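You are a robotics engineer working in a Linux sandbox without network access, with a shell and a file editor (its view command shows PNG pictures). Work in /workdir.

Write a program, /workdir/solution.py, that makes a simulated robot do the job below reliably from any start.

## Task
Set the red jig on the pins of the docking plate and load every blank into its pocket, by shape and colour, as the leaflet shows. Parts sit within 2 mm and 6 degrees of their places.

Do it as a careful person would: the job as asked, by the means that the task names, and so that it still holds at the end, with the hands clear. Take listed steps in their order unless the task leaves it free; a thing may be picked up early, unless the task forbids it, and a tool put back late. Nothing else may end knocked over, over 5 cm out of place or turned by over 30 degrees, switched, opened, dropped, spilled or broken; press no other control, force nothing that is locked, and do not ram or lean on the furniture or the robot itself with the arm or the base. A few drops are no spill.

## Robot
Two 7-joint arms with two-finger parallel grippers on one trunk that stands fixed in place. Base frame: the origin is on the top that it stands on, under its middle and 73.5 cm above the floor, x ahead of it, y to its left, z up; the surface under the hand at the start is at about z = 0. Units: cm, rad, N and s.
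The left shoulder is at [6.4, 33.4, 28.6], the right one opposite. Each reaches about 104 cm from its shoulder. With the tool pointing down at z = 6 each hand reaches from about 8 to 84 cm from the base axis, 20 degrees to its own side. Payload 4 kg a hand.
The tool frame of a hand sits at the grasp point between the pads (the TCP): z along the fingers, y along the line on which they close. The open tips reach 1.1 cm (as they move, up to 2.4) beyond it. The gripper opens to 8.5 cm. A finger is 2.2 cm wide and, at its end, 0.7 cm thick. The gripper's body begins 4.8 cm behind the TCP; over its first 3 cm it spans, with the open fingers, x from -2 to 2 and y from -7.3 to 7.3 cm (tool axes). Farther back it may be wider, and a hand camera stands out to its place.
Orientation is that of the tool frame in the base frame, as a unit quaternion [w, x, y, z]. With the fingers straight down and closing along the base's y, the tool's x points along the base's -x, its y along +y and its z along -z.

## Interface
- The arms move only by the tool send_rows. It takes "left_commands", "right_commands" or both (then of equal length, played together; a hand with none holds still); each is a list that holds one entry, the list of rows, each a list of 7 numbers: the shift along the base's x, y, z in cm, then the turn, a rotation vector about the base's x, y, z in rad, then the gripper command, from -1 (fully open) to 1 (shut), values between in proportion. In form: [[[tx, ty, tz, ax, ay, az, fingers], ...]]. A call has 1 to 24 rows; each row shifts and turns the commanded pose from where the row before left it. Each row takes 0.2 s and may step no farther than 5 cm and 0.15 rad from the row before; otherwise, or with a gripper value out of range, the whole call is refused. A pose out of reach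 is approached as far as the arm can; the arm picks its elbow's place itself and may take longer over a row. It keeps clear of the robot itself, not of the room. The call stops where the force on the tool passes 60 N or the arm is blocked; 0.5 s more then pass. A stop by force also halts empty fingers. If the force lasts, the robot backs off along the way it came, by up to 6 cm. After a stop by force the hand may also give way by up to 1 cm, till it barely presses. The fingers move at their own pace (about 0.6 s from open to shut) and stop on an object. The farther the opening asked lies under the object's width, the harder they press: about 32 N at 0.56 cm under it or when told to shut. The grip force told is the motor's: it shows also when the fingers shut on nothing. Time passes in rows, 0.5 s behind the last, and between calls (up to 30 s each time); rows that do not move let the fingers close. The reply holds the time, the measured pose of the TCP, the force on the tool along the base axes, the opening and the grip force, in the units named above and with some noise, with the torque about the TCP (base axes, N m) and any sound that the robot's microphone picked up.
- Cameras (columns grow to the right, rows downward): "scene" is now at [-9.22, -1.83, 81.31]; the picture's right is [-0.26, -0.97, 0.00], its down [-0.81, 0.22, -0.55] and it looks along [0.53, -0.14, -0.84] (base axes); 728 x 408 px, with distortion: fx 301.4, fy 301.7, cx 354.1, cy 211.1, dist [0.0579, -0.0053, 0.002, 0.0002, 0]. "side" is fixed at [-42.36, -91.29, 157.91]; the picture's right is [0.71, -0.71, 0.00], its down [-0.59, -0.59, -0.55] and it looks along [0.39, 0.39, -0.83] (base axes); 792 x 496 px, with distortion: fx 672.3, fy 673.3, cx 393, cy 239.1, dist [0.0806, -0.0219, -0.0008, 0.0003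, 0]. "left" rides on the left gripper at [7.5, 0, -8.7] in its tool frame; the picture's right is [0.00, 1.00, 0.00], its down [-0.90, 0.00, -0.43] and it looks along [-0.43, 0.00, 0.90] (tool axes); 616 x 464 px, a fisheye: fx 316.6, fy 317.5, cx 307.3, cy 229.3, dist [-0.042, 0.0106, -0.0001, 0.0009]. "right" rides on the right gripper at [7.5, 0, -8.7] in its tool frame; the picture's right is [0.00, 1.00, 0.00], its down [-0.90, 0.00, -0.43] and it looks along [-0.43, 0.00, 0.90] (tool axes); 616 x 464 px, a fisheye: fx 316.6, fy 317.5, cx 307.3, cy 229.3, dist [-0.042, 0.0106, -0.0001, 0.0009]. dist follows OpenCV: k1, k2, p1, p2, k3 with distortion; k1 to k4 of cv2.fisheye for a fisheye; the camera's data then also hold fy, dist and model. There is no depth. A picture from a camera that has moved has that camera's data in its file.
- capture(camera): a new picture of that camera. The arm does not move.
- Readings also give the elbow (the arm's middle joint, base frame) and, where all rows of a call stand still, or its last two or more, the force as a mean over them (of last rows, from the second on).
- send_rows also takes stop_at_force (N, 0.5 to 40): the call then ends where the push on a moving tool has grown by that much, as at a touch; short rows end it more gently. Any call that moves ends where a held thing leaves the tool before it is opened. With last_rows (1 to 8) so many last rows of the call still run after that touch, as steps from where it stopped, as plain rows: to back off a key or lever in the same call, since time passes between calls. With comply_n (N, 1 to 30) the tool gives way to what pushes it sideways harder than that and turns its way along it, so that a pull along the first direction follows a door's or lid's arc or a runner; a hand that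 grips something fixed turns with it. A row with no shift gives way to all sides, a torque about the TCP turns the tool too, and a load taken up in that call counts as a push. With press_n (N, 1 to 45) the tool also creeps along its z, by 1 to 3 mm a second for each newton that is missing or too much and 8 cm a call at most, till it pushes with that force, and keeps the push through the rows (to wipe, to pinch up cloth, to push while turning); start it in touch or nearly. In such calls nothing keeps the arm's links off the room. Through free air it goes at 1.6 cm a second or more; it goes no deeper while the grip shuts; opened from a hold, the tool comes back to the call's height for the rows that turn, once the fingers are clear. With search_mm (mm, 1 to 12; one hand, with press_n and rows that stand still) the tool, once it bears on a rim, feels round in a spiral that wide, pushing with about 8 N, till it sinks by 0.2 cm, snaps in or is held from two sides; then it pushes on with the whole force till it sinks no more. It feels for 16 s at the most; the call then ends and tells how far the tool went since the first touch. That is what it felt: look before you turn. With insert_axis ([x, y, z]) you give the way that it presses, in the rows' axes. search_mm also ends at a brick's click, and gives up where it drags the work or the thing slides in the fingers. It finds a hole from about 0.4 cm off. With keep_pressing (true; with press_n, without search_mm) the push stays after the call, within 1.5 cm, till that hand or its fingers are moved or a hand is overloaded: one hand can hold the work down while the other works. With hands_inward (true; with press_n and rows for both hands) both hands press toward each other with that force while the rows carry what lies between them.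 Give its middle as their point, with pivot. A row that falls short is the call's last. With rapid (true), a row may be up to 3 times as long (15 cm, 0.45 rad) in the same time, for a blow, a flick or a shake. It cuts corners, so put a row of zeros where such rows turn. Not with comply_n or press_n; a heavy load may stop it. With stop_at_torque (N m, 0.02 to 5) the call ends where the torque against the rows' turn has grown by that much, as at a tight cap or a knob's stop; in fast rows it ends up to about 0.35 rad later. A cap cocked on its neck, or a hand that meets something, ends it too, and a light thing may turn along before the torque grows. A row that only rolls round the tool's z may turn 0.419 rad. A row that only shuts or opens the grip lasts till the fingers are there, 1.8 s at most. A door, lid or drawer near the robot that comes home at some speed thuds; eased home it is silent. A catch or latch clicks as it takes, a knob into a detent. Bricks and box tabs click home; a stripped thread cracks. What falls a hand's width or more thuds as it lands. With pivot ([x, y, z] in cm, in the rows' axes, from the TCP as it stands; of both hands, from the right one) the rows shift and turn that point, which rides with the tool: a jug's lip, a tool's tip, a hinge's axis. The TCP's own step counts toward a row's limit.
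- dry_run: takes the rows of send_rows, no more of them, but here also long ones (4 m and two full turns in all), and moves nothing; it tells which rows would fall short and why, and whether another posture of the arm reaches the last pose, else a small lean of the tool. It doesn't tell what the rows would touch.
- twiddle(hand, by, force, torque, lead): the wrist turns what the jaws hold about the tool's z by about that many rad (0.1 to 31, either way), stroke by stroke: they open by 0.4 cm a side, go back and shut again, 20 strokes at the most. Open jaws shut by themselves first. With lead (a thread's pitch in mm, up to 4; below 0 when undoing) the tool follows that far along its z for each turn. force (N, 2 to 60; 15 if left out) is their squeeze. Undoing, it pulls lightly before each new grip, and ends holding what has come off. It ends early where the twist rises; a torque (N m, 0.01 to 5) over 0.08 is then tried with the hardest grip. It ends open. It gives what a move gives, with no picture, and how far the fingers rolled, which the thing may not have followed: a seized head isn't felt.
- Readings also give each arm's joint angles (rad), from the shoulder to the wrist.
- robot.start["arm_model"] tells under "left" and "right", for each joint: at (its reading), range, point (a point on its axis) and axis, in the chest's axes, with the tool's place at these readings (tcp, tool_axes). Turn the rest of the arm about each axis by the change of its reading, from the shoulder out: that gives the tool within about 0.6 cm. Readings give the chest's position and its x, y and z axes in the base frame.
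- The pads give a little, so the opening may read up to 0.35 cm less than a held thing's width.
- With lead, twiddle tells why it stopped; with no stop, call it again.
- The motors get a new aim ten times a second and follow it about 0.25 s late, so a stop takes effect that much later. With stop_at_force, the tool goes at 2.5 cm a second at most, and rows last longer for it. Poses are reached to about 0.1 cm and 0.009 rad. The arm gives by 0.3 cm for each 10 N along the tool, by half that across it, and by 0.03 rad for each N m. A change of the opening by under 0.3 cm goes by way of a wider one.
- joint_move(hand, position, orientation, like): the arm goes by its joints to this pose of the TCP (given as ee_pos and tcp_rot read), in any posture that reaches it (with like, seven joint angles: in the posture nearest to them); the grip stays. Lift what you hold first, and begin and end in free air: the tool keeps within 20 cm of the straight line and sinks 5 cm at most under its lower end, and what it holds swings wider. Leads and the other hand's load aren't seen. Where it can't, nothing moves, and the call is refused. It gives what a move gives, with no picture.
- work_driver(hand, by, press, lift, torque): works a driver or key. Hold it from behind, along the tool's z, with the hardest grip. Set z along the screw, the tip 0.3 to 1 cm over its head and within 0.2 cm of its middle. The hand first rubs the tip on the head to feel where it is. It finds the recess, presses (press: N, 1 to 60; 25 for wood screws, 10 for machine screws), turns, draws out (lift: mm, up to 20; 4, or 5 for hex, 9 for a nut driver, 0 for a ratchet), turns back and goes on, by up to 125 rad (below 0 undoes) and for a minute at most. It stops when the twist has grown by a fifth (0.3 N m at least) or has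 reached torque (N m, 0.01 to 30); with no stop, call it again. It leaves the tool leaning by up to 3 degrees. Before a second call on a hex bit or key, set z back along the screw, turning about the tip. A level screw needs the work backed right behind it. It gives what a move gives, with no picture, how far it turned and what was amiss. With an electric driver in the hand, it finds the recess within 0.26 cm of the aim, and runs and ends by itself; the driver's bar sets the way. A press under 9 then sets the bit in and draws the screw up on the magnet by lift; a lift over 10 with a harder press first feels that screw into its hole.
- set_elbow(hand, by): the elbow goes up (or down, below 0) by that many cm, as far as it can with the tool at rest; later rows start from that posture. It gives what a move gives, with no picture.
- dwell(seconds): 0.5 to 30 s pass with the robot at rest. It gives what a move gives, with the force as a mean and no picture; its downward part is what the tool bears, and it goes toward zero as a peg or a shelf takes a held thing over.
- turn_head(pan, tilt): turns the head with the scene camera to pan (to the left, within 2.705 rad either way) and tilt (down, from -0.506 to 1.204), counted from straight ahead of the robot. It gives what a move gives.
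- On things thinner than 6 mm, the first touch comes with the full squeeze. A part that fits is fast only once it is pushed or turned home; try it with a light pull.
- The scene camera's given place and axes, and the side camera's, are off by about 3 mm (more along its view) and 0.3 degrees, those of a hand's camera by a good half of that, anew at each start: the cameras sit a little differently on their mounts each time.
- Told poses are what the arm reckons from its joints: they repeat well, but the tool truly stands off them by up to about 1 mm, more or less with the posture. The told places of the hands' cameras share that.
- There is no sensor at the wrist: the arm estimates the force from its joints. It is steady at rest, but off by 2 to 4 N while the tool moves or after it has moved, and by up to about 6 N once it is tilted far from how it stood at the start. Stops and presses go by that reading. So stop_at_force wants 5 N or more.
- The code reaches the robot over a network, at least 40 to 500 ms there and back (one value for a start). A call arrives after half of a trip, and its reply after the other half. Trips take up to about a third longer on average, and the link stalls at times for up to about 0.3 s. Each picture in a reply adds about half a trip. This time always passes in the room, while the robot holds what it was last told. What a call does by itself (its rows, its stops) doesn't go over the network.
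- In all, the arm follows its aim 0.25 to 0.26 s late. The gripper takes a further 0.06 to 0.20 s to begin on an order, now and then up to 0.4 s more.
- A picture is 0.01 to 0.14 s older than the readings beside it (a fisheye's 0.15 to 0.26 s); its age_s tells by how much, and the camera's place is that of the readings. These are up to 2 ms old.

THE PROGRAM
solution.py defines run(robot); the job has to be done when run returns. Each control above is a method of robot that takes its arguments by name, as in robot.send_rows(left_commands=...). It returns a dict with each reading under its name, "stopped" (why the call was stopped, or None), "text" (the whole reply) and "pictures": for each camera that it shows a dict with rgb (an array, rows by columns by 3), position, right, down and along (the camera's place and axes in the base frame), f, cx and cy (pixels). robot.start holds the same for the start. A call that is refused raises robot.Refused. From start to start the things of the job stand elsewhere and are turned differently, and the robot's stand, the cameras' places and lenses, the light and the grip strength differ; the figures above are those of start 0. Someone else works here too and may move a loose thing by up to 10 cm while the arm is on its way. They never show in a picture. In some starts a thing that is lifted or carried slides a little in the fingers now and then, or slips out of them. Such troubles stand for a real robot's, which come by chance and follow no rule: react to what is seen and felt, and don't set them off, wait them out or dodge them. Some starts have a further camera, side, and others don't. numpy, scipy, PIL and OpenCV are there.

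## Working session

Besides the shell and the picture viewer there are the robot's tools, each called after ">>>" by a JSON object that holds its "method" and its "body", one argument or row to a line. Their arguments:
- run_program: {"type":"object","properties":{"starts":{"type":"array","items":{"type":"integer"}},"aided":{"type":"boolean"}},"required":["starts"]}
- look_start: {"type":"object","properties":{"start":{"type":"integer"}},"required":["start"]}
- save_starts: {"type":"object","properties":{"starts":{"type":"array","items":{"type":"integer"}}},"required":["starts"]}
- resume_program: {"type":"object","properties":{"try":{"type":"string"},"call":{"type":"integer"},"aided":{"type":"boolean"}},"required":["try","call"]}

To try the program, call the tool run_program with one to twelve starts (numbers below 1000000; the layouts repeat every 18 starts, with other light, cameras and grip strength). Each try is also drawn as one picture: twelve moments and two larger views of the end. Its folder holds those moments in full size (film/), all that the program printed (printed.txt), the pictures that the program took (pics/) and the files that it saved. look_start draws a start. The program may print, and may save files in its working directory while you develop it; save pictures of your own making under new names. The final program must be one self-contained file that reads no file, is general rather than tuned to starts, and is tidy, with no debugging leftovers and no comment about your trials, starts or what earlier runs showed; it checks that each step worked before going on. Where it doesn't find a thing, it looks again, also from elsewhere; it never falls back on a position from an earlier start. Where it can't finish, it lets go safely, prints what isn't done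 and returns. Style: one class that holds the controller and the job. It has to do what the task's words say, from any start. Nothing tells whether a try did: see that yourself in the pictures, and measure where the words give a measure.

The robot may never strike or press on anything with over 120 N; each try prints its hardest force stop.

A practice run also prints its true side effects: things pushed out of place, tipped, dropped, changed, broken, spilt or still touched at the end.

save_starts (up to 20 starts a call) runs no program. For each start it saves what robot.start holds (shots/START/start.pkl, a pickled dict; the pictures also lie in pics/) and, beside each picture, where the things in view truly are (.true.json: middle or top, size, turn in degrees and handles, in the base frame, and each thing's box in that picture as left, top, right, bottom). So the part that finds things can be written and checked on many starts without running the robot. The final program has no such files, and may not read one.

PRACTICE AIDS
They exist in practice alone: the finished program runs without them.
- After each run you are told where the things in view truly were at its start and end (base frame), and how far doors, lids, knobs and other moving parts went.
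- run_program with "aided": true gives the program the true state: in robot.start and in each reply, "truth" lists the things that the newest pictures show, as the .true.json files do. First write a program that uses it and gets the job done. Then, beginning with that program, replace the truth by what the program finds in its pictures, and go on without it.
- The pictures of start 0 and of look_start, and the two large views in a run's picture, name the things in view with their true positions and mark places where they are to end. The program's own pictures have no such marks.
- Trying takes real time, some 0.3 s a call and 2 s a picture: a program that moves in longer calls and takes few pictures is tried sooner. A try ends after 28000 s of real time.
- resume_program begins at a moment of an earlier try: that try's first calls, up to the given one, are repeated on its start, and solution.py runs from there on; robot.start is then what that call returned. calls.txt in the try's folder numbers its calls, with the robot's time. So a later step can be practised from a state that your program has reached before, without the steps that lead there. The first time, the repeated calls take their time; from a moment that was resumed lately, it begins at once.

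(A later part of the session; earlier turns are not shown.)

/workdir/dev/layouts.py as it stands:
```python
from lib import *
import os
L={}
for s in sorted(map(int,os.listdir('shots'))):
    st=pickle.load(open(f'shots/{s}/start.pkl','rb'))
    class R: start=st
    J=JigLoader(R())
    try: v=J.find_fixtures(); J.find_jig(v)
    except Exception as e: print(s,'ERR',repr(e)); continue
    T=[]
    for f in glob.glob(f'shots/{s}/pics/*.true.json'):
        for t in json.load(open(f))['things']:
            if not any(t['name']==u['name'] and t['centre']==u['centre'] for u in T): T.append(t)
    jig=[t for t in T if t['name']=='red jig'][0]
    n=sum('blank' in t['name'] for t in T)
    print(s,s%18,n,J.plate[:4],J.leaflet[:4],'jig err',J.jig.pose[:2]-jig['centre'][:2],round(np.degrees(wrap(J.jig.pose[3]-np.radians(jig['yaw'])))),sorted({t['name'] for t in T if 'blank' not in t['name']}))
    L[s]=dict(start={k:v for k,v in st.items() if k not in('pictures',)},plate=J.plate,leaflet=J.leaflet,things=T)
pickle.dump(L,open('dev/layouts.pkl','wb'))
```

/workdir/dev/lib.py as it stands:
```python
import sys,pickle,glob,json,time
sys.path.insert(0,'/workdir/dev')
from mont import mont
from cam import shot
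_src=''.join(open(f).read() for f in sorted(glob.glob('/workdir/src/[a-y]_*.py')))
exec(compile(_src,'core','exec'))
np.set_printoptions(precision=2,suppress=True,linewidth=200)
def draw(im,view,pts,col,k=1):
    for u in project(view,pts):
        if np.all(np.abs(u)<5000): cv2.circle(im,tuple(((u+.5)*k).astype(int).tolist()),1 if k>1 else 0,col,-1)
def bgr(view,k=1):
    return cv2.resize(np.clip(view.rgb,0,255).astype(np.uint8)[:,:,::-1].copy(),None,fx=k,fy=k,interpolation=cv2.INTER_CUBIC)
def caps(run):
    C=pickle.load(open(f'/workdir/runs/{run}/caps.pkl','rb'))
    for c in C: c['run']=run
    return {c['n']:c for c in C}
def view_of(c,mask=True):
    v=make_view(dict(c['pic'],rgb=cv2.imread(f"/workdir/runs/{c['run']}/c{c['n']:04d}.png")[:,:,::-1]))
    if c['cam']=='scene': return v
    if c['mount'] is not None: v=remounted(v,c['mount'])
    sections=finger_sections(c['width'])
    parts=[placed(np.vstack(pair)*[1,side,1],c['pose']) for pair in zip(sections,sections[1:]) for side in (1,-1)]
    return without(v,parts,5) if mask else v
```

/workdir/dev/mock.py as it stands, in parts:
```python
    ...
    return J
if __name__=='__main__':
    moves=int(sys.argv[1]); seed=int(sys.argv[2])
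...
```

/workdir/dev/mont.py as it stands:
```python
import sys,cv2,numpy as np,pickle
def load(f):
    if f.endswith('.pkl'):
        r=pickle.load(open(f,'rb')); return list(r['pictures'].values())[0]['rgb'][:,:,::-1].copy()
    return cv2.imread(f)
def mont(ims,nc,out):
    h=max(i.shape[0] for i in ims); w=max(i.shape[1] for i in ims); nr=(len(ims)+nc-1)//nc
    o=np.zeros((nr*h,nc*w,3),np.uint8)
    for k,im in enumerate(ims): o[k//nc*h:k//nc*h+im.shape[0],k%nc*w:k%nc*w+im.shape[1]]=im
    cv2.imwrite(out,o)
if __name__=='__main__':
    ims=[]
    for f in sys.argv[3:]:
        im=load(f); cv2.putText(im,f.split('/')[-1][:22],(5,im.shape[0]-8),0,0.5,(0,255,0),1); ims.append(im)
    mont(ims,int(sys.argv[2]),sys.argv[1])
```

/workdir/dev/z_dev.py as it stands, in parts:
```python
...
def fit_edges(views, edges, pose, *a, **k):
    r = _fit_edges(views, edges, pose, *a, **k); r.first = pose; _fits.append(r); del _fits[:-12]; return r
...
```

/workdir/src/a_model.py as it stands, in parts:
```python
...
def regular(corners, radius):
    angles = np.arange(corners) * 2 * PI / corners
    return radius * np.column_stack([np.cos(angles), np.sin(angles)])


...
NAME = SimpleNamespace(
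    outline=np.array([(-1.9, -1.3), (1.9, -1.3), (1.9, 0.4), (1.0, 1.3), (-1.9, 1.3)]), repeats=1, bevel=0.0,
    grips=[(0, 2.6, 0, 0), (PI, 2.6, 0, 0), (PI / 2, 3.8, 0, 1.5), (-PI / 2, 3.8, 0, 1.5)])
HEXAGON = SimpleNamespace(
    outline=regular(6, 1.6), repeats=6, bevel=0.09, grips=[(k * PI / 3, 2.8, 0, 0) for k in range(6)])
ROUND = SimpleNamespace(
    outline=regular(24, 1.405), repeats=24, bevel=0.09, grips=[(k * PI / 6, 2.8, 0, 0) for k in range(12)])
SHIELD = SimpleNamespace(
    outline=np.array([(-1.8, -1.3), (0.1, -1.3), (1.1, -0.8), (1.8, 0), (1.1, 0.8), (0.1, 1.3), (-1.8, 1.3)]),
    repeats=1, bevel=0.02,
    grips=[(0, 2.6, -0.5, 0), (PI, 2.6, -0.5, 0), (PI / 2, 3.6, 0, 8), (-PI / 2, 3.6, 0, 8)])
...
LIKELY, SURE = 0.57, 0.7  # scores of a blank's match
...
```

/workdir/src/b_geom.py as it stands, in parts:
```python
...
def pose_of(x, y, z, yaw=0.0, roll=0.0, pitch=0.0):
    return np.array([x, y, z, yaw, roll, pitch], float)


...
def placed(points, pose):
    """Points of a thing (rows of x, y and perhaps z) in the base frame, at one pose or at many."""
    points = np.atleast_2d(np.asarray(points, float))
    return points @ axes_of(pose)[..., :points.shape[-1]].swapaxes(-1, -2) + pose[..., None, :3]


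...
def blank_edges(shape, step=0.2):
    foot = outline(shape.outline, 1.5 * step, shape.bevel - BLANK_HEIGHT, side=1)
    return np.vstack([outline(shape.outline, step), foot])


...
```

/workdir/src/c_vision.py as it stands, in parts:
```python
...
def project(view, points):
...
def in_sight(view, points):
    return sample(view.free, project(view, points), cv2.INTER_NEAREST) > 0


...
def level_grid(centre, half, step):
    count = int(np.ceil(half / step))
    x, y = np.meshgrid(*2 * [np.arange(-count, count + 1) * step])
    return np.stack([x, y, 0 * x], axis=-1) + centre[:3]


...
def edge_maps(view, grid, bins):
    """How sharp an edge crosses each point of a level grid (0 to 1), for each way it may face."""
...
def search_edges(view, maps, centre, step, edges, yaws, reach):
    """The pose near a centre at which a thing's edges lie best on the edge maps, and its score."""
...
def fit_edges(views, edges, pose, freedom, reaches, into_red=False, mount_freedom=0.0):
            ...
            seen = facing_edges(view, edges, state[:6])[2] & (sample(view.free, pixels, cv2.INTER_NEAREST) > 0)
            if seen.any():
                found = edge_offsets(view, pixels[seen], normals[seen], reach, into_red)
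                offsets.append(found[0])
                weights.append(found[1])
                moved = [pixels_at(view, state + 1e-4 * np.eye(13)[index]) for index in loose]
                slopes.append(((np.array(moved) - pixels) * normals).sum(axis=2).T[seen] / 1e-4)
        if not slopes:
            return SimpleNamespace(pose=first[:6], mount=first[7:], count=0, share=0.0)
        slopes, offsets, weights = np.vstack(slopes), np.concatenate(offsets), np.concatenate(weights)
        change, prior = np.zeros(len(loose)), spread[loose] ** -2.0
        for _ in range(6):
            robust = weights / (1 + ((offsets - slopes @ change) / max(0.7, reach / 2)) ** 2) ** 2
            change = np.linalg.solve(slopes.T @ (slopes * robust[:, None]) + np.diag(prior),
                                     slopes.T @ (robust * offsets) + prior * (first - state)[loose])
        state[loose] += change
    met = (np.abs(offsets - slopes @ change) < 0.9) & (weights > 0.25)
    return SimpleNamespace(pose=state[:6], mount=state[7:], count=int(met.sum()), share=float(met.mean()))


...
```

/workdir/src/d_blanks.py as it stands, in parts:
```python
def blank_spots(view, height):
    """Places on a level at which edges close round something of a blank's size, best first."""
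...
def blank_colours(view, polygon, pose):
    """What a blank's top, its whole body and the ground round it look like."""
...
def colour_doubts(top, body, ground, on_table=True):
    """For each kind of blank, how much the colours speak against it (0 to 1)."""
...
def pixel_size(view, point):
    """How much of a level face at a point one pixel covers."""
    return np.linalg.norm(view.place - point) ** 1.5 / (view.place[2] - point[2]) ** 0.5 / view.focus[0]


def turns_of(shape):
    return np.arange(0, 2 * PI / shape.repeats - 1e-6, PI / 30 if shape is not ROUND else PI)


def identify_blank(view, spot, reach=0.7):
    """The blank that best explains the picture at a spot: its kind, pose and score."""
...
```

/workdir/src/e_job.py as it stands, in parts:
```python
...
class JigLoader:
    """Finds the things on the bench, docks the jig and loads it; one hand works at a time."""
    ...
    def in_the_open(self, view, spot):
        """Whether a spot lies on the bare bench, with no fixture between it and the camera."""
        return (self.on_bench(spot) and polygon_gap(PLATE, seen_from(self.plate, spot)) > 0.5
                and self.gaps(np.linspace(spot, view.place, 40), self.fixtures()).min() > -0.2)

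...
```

```bash
cd /workdir && cat > dev/t9.py <<'E'
# list captures made in find_astray with the truth of the astray kind
from lib import *
for run in sys.argv[1:]:
    C=caps(run); last=None
    for n,c in C.items():
        if 'find_astray' in c['stack'] and c['astray'] and c['astray'][0]!='jig':
            kind,near=c['astray']
            if last is not None and np.allclose(last,near): continue
            last=near
            known=[p for k,p in c['loose']+list(c['seated'].values()) if k==kind]
            T=[t for t in c['truth'] if t['name'].startswith(kind) and all(np.hypot(*(np.array(t['centre'][:2])-p[:2]))>1 for p in known)]
            T.sort(key=lambda t:np.hypot(*(np.array(t['centre'][:2])-near[:2])))
            print(run,n,kind,near[:3],[(t['centre'],t['yaw'],t['tilt']) for t in T[:1]])
E
python dev/t9.py 010_start{1,2,3,9,12,17}; python -c "
import pickle
C=pickle.load(open('runs/010_start1/caps.pkl','rb')); print(C[20]['truth'][1])"
```

```text
010_start1 111 white [44.71 -7.04  4.54] [([44.4, -7.9, 2.3], 61.0, 7)]
010_start1 224 yellow [ 39.23 -10.62   4.38] [([39.2, -13.8, 0.7], -25.0, 0)]
010_start1 406 beech [28.2   6.19  4.58] [([28.6, 1.6, 2.5], 71.0, 0)]
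010_start1 439 beech [28.14  6.85  4.96] [([28.4, 6.5, 2.5], -39.0, 0)]
010_start1 472 beech [27.47 -2.57  4.64] [([27.6, -5.1, 2.5], -72.0, 0)]
010_start2 87 white [44.9  -6.28  4.25] [([44.5, -11.4, 0.7], -106.0, 0)]
010_start2 159 blue [44.23  3.53  4.76] [([51.2, -0.9, 0.7], 84.0, 180)]
010_start2 204 yellow [38.15 -2.32  4.67] [([38.3, -1.4, 2.5], -103.0, 0)]
010_start2 249 gold [26.63  0.84  4.15] [([28.2, -1.3, 2.5], 65.0, 0)]
010_start2 323 beech [27.19  7.52  4.48] [([26.8, 5.4, 2.5], 50.0, 0)]
010_start2 343 beech [27.12 10.99  5.12] [([27.6, 10.4, 2.5], 70.0, 0)]
010_start3 110 white [ 38.9  -15.22   4.28] [([39.2, -17.1, 0.7], -19.0, 0)]
010_start3 142 blue [42.3  -2.37  4.85] [([42.8, -10.7, 0.7], 35.0, 180)]
010_start3 211 gold [29.26  9.58  4.52] [([30.2, 11.1, 2.5], -161.0, 0)]
010_start3 283 beech [25.49 10.71  4.47] [([22.3, 9.0, 0.7], 48.0, 0)]
010_start9 70 white [ 32.5  -35.67   4.4 ] [([31.7, -40.5, 0.7], -124.0, 0)]
010_start9 118 white [ 28.84 -40.63   4.12] [([26.6, -42.9, 0.7], -11.0, 0)]
010_start9 138 white [ 33.15 -29.28   4.62] [([31.9, -31.5, 2.5], 60.0, 0)]
010_start9 176 white [ 35.42 -58.18   4.11] [([33.3, -58.1, 0.7], -15.0, 0)]
010_start9 396 beech [ 17.23 -15.06   3.33] [([17.8, -15.2, 1.9], 90.0, 0)]
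010_start9 431 beech [ 24.71 -39.88   4.76] [([26.0, -40.6, 0.7], 108.0, 0)]
010_start9 454 beech [ 22.58 -32.51   4.76] [([24.1, -34.0, 3.1], 161.0, 23)]
010_start9 492 beech [ 17.9  -26.91   2.6 ] [([24.1, -34.0, 3.1], 161.0, 23)]
010_start12 102 white [38.25  8.43  4.65] [([37.6, 3.8, 2.5], -66.0, 0)]
010_start12 192 yellow [ 34.68 -11.09   4.36] [([33.8, -16.2, 0.7], -91.0, 0)]
010_start12 247 black [25.3   5.61  4.54] [([24.6, 1.4, 2.5], -123.0, 0)]
010_start12 279 gold [27.21  2.76  4.53] [([27.3, -3.8, 1.2], -77.0, 23)]
010_start12 299 black [21.97 -4.3   4.44] [([19.1, -7.8, 0.7], -64.0, 0)]
010_start12 318 black [23.94 -1.78  4.32] [([22.7, -6.2, 0.7], -23.0, 0)]
010_start17 139 white [44.83 -6.83  4.63] [([44.1, -9.4, 1.2], 102.0, 14)]
010_start17 208 blue [42.6  -7.32  4.33] [([42.7, -9.2, 1.1], -78.0, 18)]
010_start17 278 gold [31.79 -8.18  4.3 ] [([31.7, -13.4, 0.7], -52.0, 0)]
{'name': 'white name blank', 'centre': [44.3, 8.9, 1.9], 'size': [3.8, 2.6, 1.4], 'yaw': -90.0, 'tilt': 0, 'foot_top_z': [1.2, 2.6]}
```

```bash
cd /workdir && cat > dev/crop.py <<'E'
# crop.py run:n:x,y,z ... -> dev/s1.png
from lib import *
ims=[]
for a in sys.argv[1:]:
    run,n,p=a.split(':'); C=caps(run); p=np.array(eval(p),float)
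    ns=[m for m in C if m>=int(n)][:3]
    for m in ns:
        v=view_of(C[m]); u=project(v,p).astype(int); im=np.pad(bgr(v),((100,100),(100,100),(0,0)))
        u=np.clip(u,0,[615,463]); ims.append(cv2.resize(im[u[1]+20:u[1]+180,u[0]+20:u[0]+180],None,fx=1.6,fy=1.6,interpolation=cv2.INTER_CUBIC))
while len(ims)%6: ims.append(ims[0]*0)
cv2.imwrite('dev/s1.png',np.vstack([np.hstack(ims[i:i+6]) for i in range(0,len(ims),6)]))
E
python dev/crop.py 010_start1:111:44.4,-7.9,2.3 010_start9:454:24.1,-34,3.1 010_start12:279:27.3,-3.8,1.2 010_start17:139:44.1,-9.4,1.2 010_start17:208:42.7,-9.2,1.1 010_start2:159:51.2,-0.9,0.7
```

```text
(no output)
```

View /workdir/dev/s1.png

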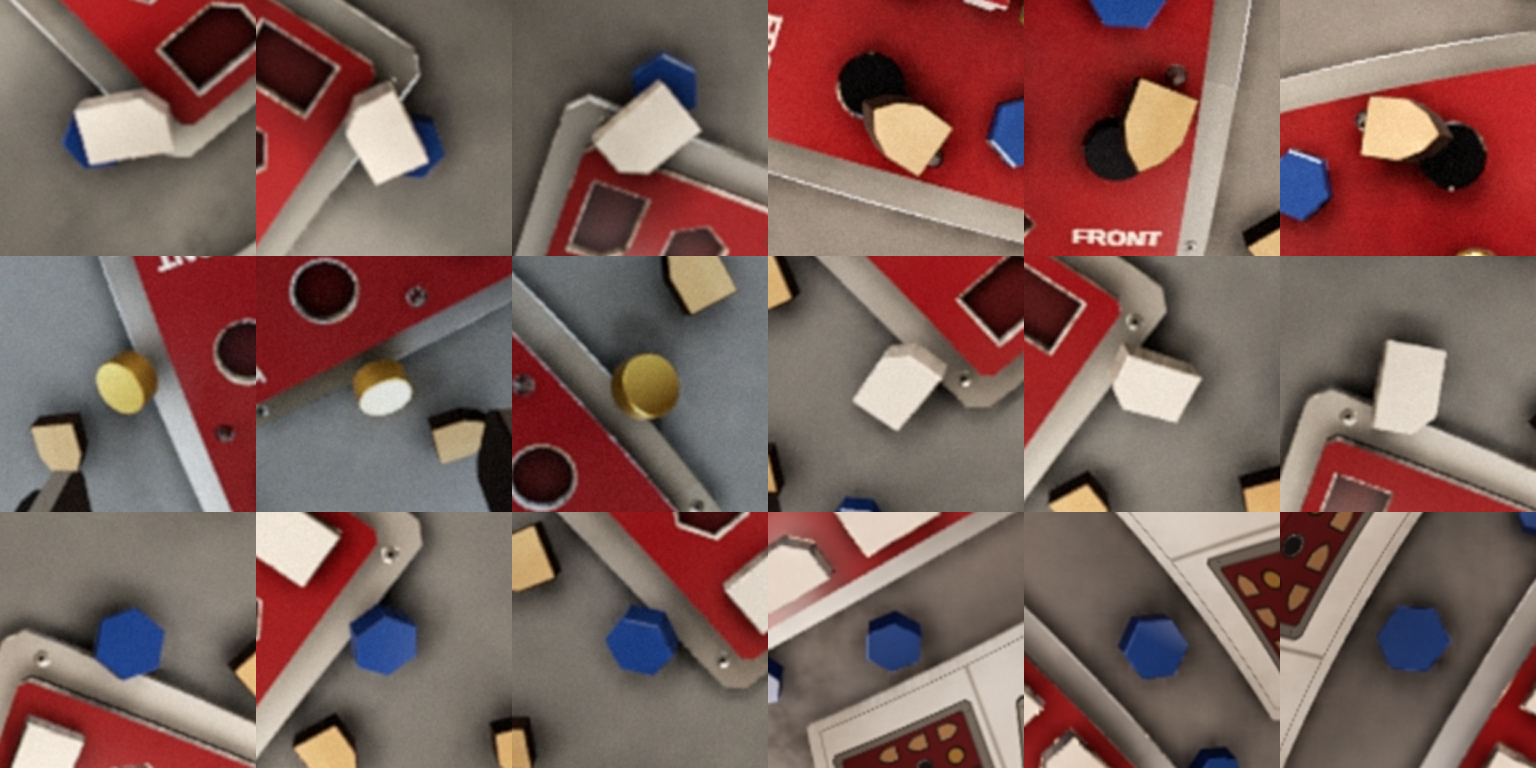

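```bash
cd /workdir && grep -E "^MAP" runs/010_start9/printed.txt | grep -oE "[a-z]+\((2|3|4),-6[567]\)[0-9.]+" | uniq -c; cat > /tmp/a.py <<'E'
import sys; sys.path.insert(0,'/workdir/dev')
from lib import *
C=caps('010_start9'); p=np.array([3.1,-66.2,1.4]); ims=[]
for n,c in C.items():
    if c['cam']=='scene' or not ('survey' in c['stack'] or 'observe' in c['stack']): continue
    v=view_of(c)
    if in_sight(v,p[None])[0] and pixel_size(v,p)<0.25:
        sp=blank_spots(v,1.4); d=[np.linalg.norm(s[:2]-p[:2]) for s in sp]; b=identify_blank(v,p)
        print(n,c['stack'][-2],'pix %.2f'%pixel_size(v,p),'rank',int(np.argmin(d)),'d %.1f'%min(d),b.kind,'%.2f'%b.score)
        u=project(v,p).astype(int); im=np.pad(bgr(v),((100,100),(100,100),(0,0)))
        ims.append(cv2.resize(im[u[1]+50:u[1]+150,u[0]+50:u[0]+150],None,fx=2.5,fy=2.5,interpolation=cv2.INTER_CUBIC))
ims=ims[:12]
while len(ims)%6: ims.append(ims[0]*0)
cv2.imwrite('dev/s1.png',np.vstack([np.hstack(ims[i:i+6]) for i in range(0,len(ims),6)]))
E
python /tmp/a.py | head -30
```

```text
     17 gold(3,-66)0.75
      8 gold(3,-66)0.82
      2 gold(3,-66)0.71
      1 yellow(3,-66)0.84
      4 gold(3,-66)0.61
     12 yellow(3,-66)0.82
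      1 gold(3,-66)0.77
      1 gold(3,-66)0.69
      8 gold(3,-66)0.60
      6 yellow(3,-66)0.85
      3 gold(3,-66)0.76
      1 gold(3,-66)0.63
      1 gold(3,-66)0.79
      9 gold(3,-66)0.62
      1 gold(3,-66)0.68
      1 gold(3,-66)0.69
44 survey pix 0.17 rank 21 d 0.2 gold 0.71
159 survey pix 0.06 rank 1 d 0.1 white 0.37
162 survey pix 0.13 rank 8 d 0.3 gold 0.82
198 observe pix 0.22 rank 10 d 13.1 yellow 0.70
215 survey pix 0.06 rank 1 d 0.1 yellow 0.48
218 survey pix 0.11 rank 4 d 0.2 gold 0.71
224 survey pix 0.06 rank 2 d 0.1 white 0.43
236 survey pix 0.09 rank 7 d 0.5 black 0.57
239 survey pix 0.22 rank 15 d 2.8 gold 0.78
242 survey pix 0.06 rank 1 d 0.1 yellow 0.49
248 survey pix 0.10 rank 2 d 0.1 white 0.52
254 survey pix 0.21 rank 15 d 2.9 gold 0.79
257 survey pix 0.06 rank 1 d 0.0 yellow 0.48
296 survey pix 0.13 rank 5 d 0.1 yellow 0.84
299 observe pix 0.06 rank 2 d 0.2 gold 0.62
327 observe pix 0.13 rank 3 d 2.5 yellow 0.73
341 observe pix 0.07 rank 3 d 0.1 gold 0.53
357 observe pix 0.24 rank 3 d 14.7 gold 0.86
371 observe pix 0.06 rank 1 d 0.3 gold 0.57
383 observe pix 0.11 rank 1 d 0.2 yellow 0.82
509 observe pix 0.05 rank 0 d 0.1 yellow 0.53
517 survey pix 0.22 rank 8 d 2.5 yellow 0.76
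520 survey pix 0.12 rank 0 d 0.2 gold 0.77
523 survey pix 0.06 rank 0 d 0.2 gold 0.49
526 survey pix 0.08 rank 0 d 0.2 white 0.47
578 survey pix 0.10 rank 0 d 0.1 gold 0.71
581 survey pix 0.06 rank 0 d 0.1 gold 0.61
631 survey pix 0.15 rank 1 d 0.2 yellow 0.85
638 survey pix 0.13 rank 0 d 0.3 gold 0.70
654 survey pix 0.08 rank 0 d 0.1 white 0.45
```

View /workdir/dev/s1.png

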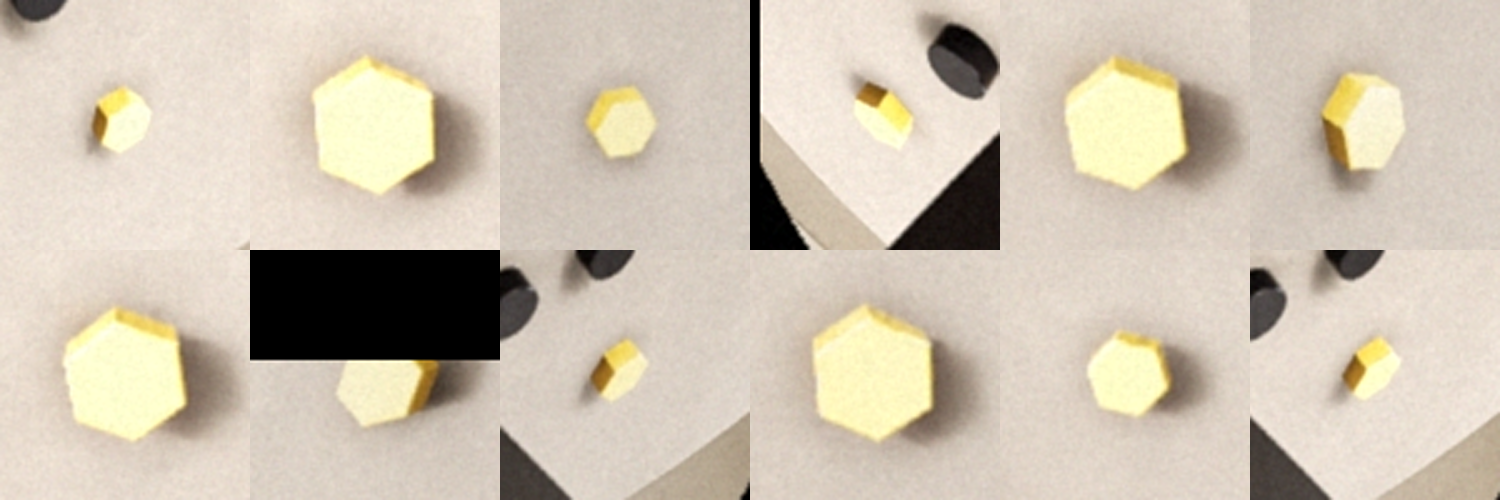

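```bash
cd /workdir && cat > /tmp/a.py <<'E'
import sys; sys.path.insert(0,'/workdir/dev')
from lib import *
C=caps('010_start9'); spot=np.array([3.1,-66.2,1.4]); ims=[]
for n in (159,162,215,224,299,371,523,520):
    view=view_of(C[n]); pixel = pixel_size(view, spot); step = float(np.clip(pixel, 0.05, 0.2)); reach=0.7
    maps = edge_maps(view, level_grid(spot, reach + 5, step), 18)
    for shape,kind in ((HEXAGON,'yellow'),(ROUND,'gold')):
        edges = blank_edges(shape)
        score, pose = search_edges(view, maps, spot, step, edges, turns_of(shape), reach)
        fit = fit_edges([view], edges, pose, [0.2, 0.2, 0, 0.1 * (shape is not ROUND), 0, 0], (2, 1.5))
        top,body,ground=blank_colours(view, shape.outline, fit.pose)
        print(n,kind,'%.2f match %.2f share %.2f'%(pixel,score,fit.share),fit.pose[:4],'doubt %.2f'%colour_doubts(top,body,ground)[kind],np.median(top,0),np.median(ground,0),np.percentile(body[:,2],[2,15]))
E
python /tmp/a.py; cat dev/t4.py dev/t5.py
```

```text
159 yellow 0.06 match 0.68 share 1.00 [  3.17 -66.11   1.4    0.59] doubt 1.00 [254.51 254.6  211.38] [235.91 223.28 209.46] [152.21 205.86]
159 gold 0.06 match 0.50 share 0.62 [  3.18 -66.12   1.4    0.  ] doubt 1.00 [254.27 254.3  211.12] [235.92 222.99 209.22] [162.29 206.83]
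162 yellow 0.13 match 0.72 share 1.00 [  3.16 -66.12   1.4    0.56] doubt 0.71 [246.28 237.21 186.11] [206.8  195.33 183.13] [ 95.73 177.55]
162 gold 0.13 match 0.70 share 0.93 [  3.18 -66.13   1.4    0.  ] doubt 0.00 [246.55 237.26 186.4 ] [206.93 195.34 183.13] [ 95.5 119.4]
215 yellow 0.06 match 0.76 share 1.00 [  3.17 -66.12   1.4    0.58] doubt 0.81 [254.72 252.89 198.64] [219.75 208.44 195.94] [ 93.68 191.76]
215 gold 0.06 match 0.59 share 0.64 [  3.17 -66.13   1.4    0.  ] doubt 0.78 [254.65 252.6  198.43] [219.9  208.44 195.81] [ 94.34 189.12]
224 yellow 0.06 match 0.72 share 0.98 [  3.16 -66.08   1.4    0.58] doubt 0.97 [254.82 254.49 208.1 ] [231.47 219.59 205.7 ] [101.26 201.11]
224 gold 0.06 match 0.53 share 0.64 [  3.17 -66.09   1.4    0.  ] doubt 0.85 [254.77 254.61 208.48] [231.15 219.47 205.67] [103.71 195.72]
299 yellow 0.06 match 0.77 share 0.98 [  3.15 -66.1    1.4    0.59] doubt 0.69 [247.73 238.07 188.16] [208.25 197.19 184.46] [ 42.42 175.23]
299 gold 0.06 match 0.58 share 0.73 [  3.16 -66.1    1.4    0.  ] doubt 0.07 [247.46 238.19 188.14] [208.32 197.21 184.53] [ 42.04 136.53]
371 yellow 0.06 match 0.75 share 1.00 [  3.12 -66.15   1.4    0.59] doubt 0.69 [254.36 253.58 190.82] [220.29 208.59 194.6 ] [106.11 182.25]
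371 gold 0.06 match 0.55 share 0.70 [  3.12 -66.16   1.4    0.  ] doubt 0.11 [254.55 253.56 190.5 ] [220.21 208.56 194.56] [106.51 151.42]
523 yellow 0.06 match 0.74 share 0.97 [  3.12 -66.06   1.4    0.59] doubt 0.75 [242.98 233.68 184.47] [204.2  192.77 180.56] [ 57.85 174.48]
523 gold 0.06 match 0.58 share 0.57 [  3.13 -66.06   1.4    0.  ] doubt 0.16 [242.9  233.79 184.68] [204.02 192.71 180.61] [ 58.7  143.36]
520 yellow 0.12 match 0.76 share 1.00 [  3.16 -66.09   1.4    0.58] doubt 0.68 [254.45 253.97 203.3 ] [219.41 208.32 195.27] [ 22.77 179.95]
520 gold 0.12 match 0.72 share 0.81 [  3.16 -66.07   1.4    0.  ] doubt 0.00 [254.44 253.91 203.03] [219.44 208.49 195.41] [24.36 33.86]
# score statistics of true and false detections in the labelled pictures
from lib import *
import sys
run=sys.argv[1]; C=caps(run); out=[]
J=JigLoader.__new__(JigLoader)
for n,c in C.items():
    if not any(s in c['stack'] for s in ('survey','observe')) or c['jig'] is None or not c['truth']: continue
    v=view_of(c); J.plate=c['plate']
    for spot in blank_spots(v,1.4):
        if not J.on_bench(spot) or polygon_gap(PLATE,seen_from(J.plate,spot))<0.5 or pixel_size(v,spot)>0.25: continue
        m=identify_blank(v,spot)
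        T=[t for t in c['truth'] if 'blank' in t['name'] and np.hypot(*(np.array(t['centre'][:2])-m.pose[:2]))<1.5]
        out.append(dict(n=n,kind=m.kind,pose=m.pose,score=m.score,match=m.match,share=m.share,doubt=m.doubt,pixel=m.pixel,true=T[0] if T else None,cam=v.place,plate=c['plate'],leaflet=c['leaflet'],vis=in_sight(v,placed(regular(12,1.8),m.pose)).mean()))
pickle.dump(out,open(f'dev/det_{run}.pkl','wb')); print(len(out))
from lib import *
import sys
D=sum([pickle.load(open(f'dev/det_{r}.pkl','rb')) for r in sys.argv[1:]],[])
T=[d for d in D if d['true']]; F=[d for d in D if not d['true']]
ok=[d for d in T if d['true']['name'].startswith(d['kind'])]
print(len(T),len(ok),len(F))
for lo,hi in ((0,.06),(.06,.1),(.1,.15),(.15,.2),(.2,.25)):
    s=[d['score'] for d in ok if lo<=d['pixel']<hi]; f=[d['score'] for d in F if lo<=d['pixel']<hi]; w=[d['score'] for d in T if lo<=d['pixel']<hi and not d['true']['name'].startswith(d['kind'])]
    print(lo,hi,'true',len(s),np.percentile(s,[0,5,20,50]) if s else '', 'wrong',np.sort(w)[::-1][:6],'false',len(f),np.sort(f)[::-1][:8])
for d in sorted(F,key=lambda d:-d['score'])[:30]: print(d['n'],d['kind'],d['pose'][:2],'%.2f m%.2f s%.2f d%.2f px%.2f vis%.2f'%(d['score'],d['match'],d['share'],d['doubt'],d['pixel'],d['vis']),'sheet %.1f'%sheet_gap(d['leaflet'],np.linspace(d['pose'][:3],d['cam'],30)).min())
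```

```bash
cd /workdir && python - <<'E'
p='src/c_vision.py'; s=open(p).read()
s=s.replace('''    met = (np.abs(offsets - slopes @ change) < 0.9) & (weights > 0.25)
    return SimpleNamespace(pose=state[:6], mount=state[7:], count=int(met.sum()), share=float(met.mean()))''','''    misses = np.where(weights > 0.25, np.abs(offsets - slopes @ change), np.inf)
    return SimpleNamespace(pose=state[:6], mount=state[7:], count=int((misses < 0.9).sum()),
                           share=float((misses < 0.9).mean()), misses=misses)''')
s=s.replace("count=0, share=0.0)","count=0, share=0.0, misses=np.array([np.inf]))")
open(p,'w').write(s)
E
cat > dev/t4.py <<'E'
# raw match data of true and false spots in the labelled pictures
from lib import *
import os
def raw(view,spot,reach=0.7):
    pixel = pixel_size(view, spot); step = float(np.clip(pixel, 0.05, 0.2)); out={}
    maps = edge_maps(view, level_grid(spot, reach + 5, step), 18)
    for name,shape in (('N',NAME),('H',HEXAGON),('R',ROUND),('S',SHIELD)):
        edges = blank_edges(shape)
        score, pose = search_edges(view, maps, spot, step, edges, turns_of(shape), reach)
        fit = fit_edges([view], edges, pose, [0.2, 0.2, 0, 0.1 * (shape is not ROUND), 0, 0], (2, 1.5))
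        out[name]=dict(match=score,misses=fit.misses.astype(np.float32),pose=fit.pose,colours=[c.astype(np.float16) for c in blank_colours(view,shape.outline,fit.pose)])
    return pixel,out
def collect(tag,v,plate,leaflet,truth):
    J=JigLoader.__new__(JigLoader); J.plate,J.leaflet=plate,leaflet; out=[]
    for spot in blank_spots(v,1.4)[:30]:
        if pixel_size(v,spot)>0.25 or not J.in_the_open(v,spot): continue
        T=[t for t in truth if 'blank' in t['name'] and np.hypot(*(np.array(t['centre'][:2])-spot[:2]))<2.5]
        if T and (T[0]['tilt'] not in (0,180) or T[0]['centre'][2]>0.8 or np.hypot(*(np.array(T[0]['centre'][:2])-spot[:2]))>1.0): continue
        pixel,o=raw(v,spot)
        out.append(dict(tag=tag,spot=spot,pixel=pixel,raw=o,true=T[0]['name'].split()[0] if T else None,vis=in_sight(v,placed(regular(12,1.8),pose_of(*spot))).mean()))
    return out
if __name__=='__main__':
  for run in sys.argv[1:]:
    out=[]
    L=[c for c in caps(run).values() if any(s in c['stack'] for s in ('survey','observe')) and c['cam']!='scene' and c['truth'] and c['seated'] is not None and 'bring' in c['stack']]
    L=[c for c in L if c['jig'][2]>1.5]
    if len(L)>40: L=L[:20]+L[20::(len(L)-20)//20]
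    for c in L: out+=collect((run,c['n']),view_of(c),c['plate'],c['leaflet'],c['truth'])
    pickle.dump(out,open(f'dev/det_{run}.pkl','wb')); print(run,len(out),flush=True)
E
rm -f dev/det_*; time (python dev/t4.py 010_start{1,2,3,9} 009_start5 & python dev/t4.py 010_start{12,17} 009_start{9,16} 007_start0; wait)
```

```text
010_start12 324
010_start1 498
010_start17 330
010_start2 247
010_start3 198
009_start9 687
009_start16 199
010_start9 687
009_start5 198
007_start0 395
real	1m24.201s
user	2m41.328s
sys	0m1.987s
```

>>> {"method": "save_starts", "body": {
  "starts": [100,101,102,103,104,105,106,107,108,109,110,111,112,113,114,115,116,117,118,119]
}}

```text
shots/100: start.pkl, pics/000_scene.true.json, pics/000_right.true.json, pics/000_left.true.json, pics/000_side.true.json
shots/101: start.pkl, pics/000_scene.true.json, pics/000_right.true.json, pics/000_left.true.json, pics/000_side.true.json
shots/102: start.pkl, pics/000_scene.true.json, pics/000_right.true.json, pics/000_left.true.json, pics/000_side.true.json
shots/103: start.pkl, pics/000_scene.true.json, pics/000_right.true.json, pics/000_left.true.json, pics/000_side.true.json
shots/104: start.pkl, pics/000_scene.true.json, pics/000_right.true.json, pics/000_left.true.json, pics/000_side.true.json
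shots/105: start.pkl, pics/000_scene.true.json, pics/000_right.true.json, pics/000_left.true.json, pics/000_side.true.json
shots/106: start.pkl, pics/000_scene.true.json, pics/000_right.true.json, pics/000_left.true.json, pics/000_side.true.json
shots/107: start.pkl, pics/000_scene.true.json, pics/000_right.true.json, pics/000_left.true.json, pics/000_side.true.json
shots/108: start.pkl, pics/000_scene.true.json, pics/000_right.true.json, pics/000_left.true.json, pics/000_side.true.json
shots/109: start.pkl, pics/000_scene.true.json, pics/000_right.true.json, pics/000_left.true.json, pics/000_side.true.json
shots/110: start.pkl, pics/000_scene.true.json, pics/000_right.true.json, pics/000_left.true.json, pics/000_side.true.json
shots/111: start.pkl, pics/000_scene.true.json, pics/000_right.true.json, pics/000_left.true.json, pics/000_side.true.json
shots/112: start.pkl, pics/000_scene.true.json, pics/000_right.true.json, pics/000_left.true.json, pics/000_side.true.json
shots/113: start.pkl, pics/000_scene.true.json, pics/000_right.true.json, pics/000_left.true.json, pics/000_side.true.json
shots/114: start.pkl, pics/000_scene.true.json, pics/000_right.true.json, pics/000_left.true.json, pics/000_side.true.json
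shots/115: start.pkl, pics/000_scene.true.json, pics/000_right.true.json, pics/000_left.true.json, pics/000_side.true.json
shots/116: start.pkl, pics/000_scene.true.json, pics/000_right.true.json, pics/000_left.true.json, pics/000_side.true.json
shots/117: start.pkl, pics/000_scene.true.json, pics/000_right.true.json, pics/000_left.true.json, pics/000_side.true.json
shots/118: start.pkl, pics/000_scene.true.json, pics/000_right.true.json, pics/000_left.true.json, pics/000_side.true.json
shots/119: start.pkl, pics/000_scene.true.json, pics/000_right.true.json, pics/000_left.true.json, pics/000_side.true.json
```

```bash
cd /workdir && ls shots | wc -l && ls dev/det_* && timeout 550 python dev/layouts.py 2>&1 | awk '$1>=100 && $1<200' | cut -c1-170
```

```text
48
dev/det_007_start0.pkl
dev/det_009_start16.pkl
dev/det_009_start5.pkl
dev/det_009_start9.pkl
dev/det_010_start1.pkl
dev/det_010_start12.pkl
dev/det_010_start17.pkl
dev/det_010_start2.pkl
dev/det_010_start3.pkl
dev/det_010_start9.pkl
100 10 15 [35.65  5.79  0.8  -1.57] [54.65  3.87  0.   -1.53] jig err [-0.15 -0.01] 179 ['red jig']
101 11 15 [30.62 10.49  0.8  -1.57] [47.62 12.3   0.   -1.64] jig err [ 0.02 -0.11] 0 ['red jig']
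102 12 15 [31.19 11.31  0.8  -1.57] [48.19 20.31  0.   -1.61] jig err [0.51 0.71] -1 ['red jig']
103 13 15 [36.39  6.3   0.8  -1.57] [54.64  5.54  0.   -1.57] jig err [0.77 0.63] -1 ['red jig']
104 14 15 [35.69  5.58  0.8  -1.57] [53.69  5.19  0.   -1.57] jig err [-0.21  0.18] 0 ['red jig']
105 15 15 [ 36.07 -13.9    0.8   -1.57] [ 54.32 -11.32   0.    -1.46] jig err [0.37 0.4 ] 1 ['red jig']
106 16 15 [36.36  6.29  0.8  -1.57] [57.11  4.56  0.   -1.58] jig err [0.46 0.49] 1 ['red jig']
107 17 15 [35.34  5.76  0.8  -1.57] [54.09 12.    0.   -1.68] jig err [-0.26 -0.4 ] -1 ['red jig']
108 0 15 [ 35.88 -13.86   0.8   -1.57] [ 48.13 -12.38   0.    -1.61] jig err [-0.02  0.24] 0 ['red jig']
109 1 15 [36.11  6.04  0.8  -1.57] [54.36  5.7   0.   -1.59] jig err [0.51 0.34] 1 ['red jig']
110 2 15 [36.34  6.1   0.8  -1.57] [54.84 12.09  0.   -1.61] jig err [0.44 0.7 ] 0 ['red jig']
111 3 15 [36.3   6.21  0.8  -1.57] [57.3   4.44  0.   -1.6 ] jig err [0.6  0.71] 0 ['red jig']
112 4 15 [35.66 11.52  0.8  -1.56] [55.91 14.15  0.   -1.59] jig err [-0.24  0.92] -1 ['red jig']
113 5 15 [35.18  5.81  0.8  -1.57] [51.43 11.66  0.   -1.61] jig err [-0.52 -0.19] 0 ['red jig']
114 6 15 [35.53  6.07  0.8  -1.57] [49.78 -0.26  0.   -1.57] jig err [-0.07  0.37] -1 ['red jig']
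115 7 15 [36.08  6.19  0.8  -1.57] [55.83  8.92  0.   -1.57] jig err [0.38 0.29] -1 ['red jig']
116 8 15 [36.38 10.98  0.8  -1.57] [57.13  7.55  0.   -1.59] jig err [0.88 0.68] 0 ['red jig']
117 9 15 [ 25.82 -24.01   0.8   -1.57] [ 44.82 -15.58   0.    -1.7 ] jig err [-0.04  0.33] 0 ['red jig']
118 10 15 [36.45  5.49  0.8  -1.57] [55.45  3.45  0.   -1.54] jig err [ 0.95 -0.31] -1 ['red jig']
119 11 15 [30.87 11.05  0.8  -1.57] [48.37 12.75  0.   -1.63] jig err [0.27 0.45] 0 ['red jig']
```

```bash
cd /workdir && cat > dev/t4b.py <<'E'
from t4 import *
L=pickle.load(open('dev/layouts.pkl','rb')); out=[]
for s in list(L)[int(sys.argv[1])::2]:
    st=pickle.load(open(f'shots/{s}/start.pkl','rb'))
    for cam in ('left','right'):
        class R:
            start=st
            @staticmethod
            def capture(camera): return st
        J=JigLoader(R()); J.hand=cam; v=J.capture()
        jig=[t for t in L[s]['things'] if t['name']=='red jig'][0]
        out+=[d for d in collect((s,cam),v,L[s]['plate'],L[s]['leaflet'],L[s]['things']) if np.hypot(*(d['spot'][:2]-jig['centre'][:2]))>16]
pickle.dump(out,open(f'dev/det_shots{sys.argv[1]}.pkl','wb')); print(len(out),sum(d['true'] is not None for d in out))
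E
time (python dev/t4b.py 0 & python dev/t4b.py 1; wait)
cat > dev/t5.py <<'E'
from lib import *
D=sum([pickle.load(open(f,'rb')) for f in glob.glob('dev/det_*.pkl')],[])
SH=dict(white='N',blue='H',yellow='H',gold='R',black='R',beech='S')
for d in D:
    for r in d['raw'].values(): r['colours']=[c.astype(float) for c in r['colours']]
def evaluate(score,likely=LIKELY,show=0):
    for d in D:
        S=score(d); d['kind']=max(S,key=S.get); d['score']=S[d['kind']]; d['S']=S
    for lo,hi in ((0,.07),(.07,.1),(.1,.15),(.15,.2),(.2,.25)):
        B=[d for d in D if lo<=d['pixel']<hi]; T=[d for d in B if d['true'] and d['vis']>0.9]
        ok=[d['score'] for d in T if d['kind']==d['true']]; w=[d for d in T if d['kind']!=d['true']]; f=[d['score'] for d in B if not d['true']]
        print(lo,hi,'true',len(ok),np.percentile(ok,[0,1,5,50]),'missed',sum(s<likely for s in ok),'wrong',len(w),np.sort([d['score'] for d in w])[::-1][:4],'false',len(f),sum(s>likely for s in f),np.sort(f)[::-1][:4])
        if show:
            import collections; print('     ',dict(collections.Counter((d['true'],d['kind']) for d in w)))
def old(d):
    return {k:(d['raw'][s]['match']+(d['raw'][s]['misses']<0.9).mean()-colour_doubts(*d['raw'][s]['colours'])[k])/2 for k,s in SH.items()}
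if __name__=='__main__': evaluate(old,show=1)
E
python dev/t5.py
```

```text
628 386
631 408
0 0.07 true 276 [0.47 0.62 0.73 0.86] missed 3 wrong 10 [0.64 0.63 0.63 0.62] false 494 0 [0.48 0.46 0.44 0.43]
      {('yellow', 'white'): 3, ('yellow', 'gold'): 5, ('yellow', 'beech'): 1, ('beech', 'white'): 1}
0.07 0.1 true 199 [0.47 0.57 0.74 0.86] missed 2 wrong 6 [0.67 0.6  0.58 0.49] false 623 0 [0.51 0.5  0.5  0.48]
      {('beech', 'white'): 2, ('yellow', 'white'): 2, ('yellow', 'gold'): 1, ('yellow', 'beech'): 1}
0.1 0.15 true 638 [0.62 0.7  0.77 0.87] missed 0 wrong 13 [0.88 0.86 0.85 0.82] false 1203 4 [0.6  0.6  0.58 0.57]
      {('yellow', 'gold'): 12, ('yellow', 'beech'): 1}
0.15 0.2 true 382 [0.62 0.69 0.75 0.87] missed 0 wrong 17 [0.91 0.9  0.9  0.87] false 642 8 [0.69 0.67 0.65 0.63]
      {('yellow', 'gold'): 16, ('beech', 'black'): 1}
0.2 0.25 true 74 [0.74 0.74 0.76 0.86] missed 0 wrong 14 [0.89 0.88 0.88 0.88] false 272 4 [0.65 0.64 0.61 0.57]
      {('yellow', 'gold'): 13, ('gold', 'yellow'): 1}
real	0m33.784s
user	1m3.243s
sys	0m1.538s
```

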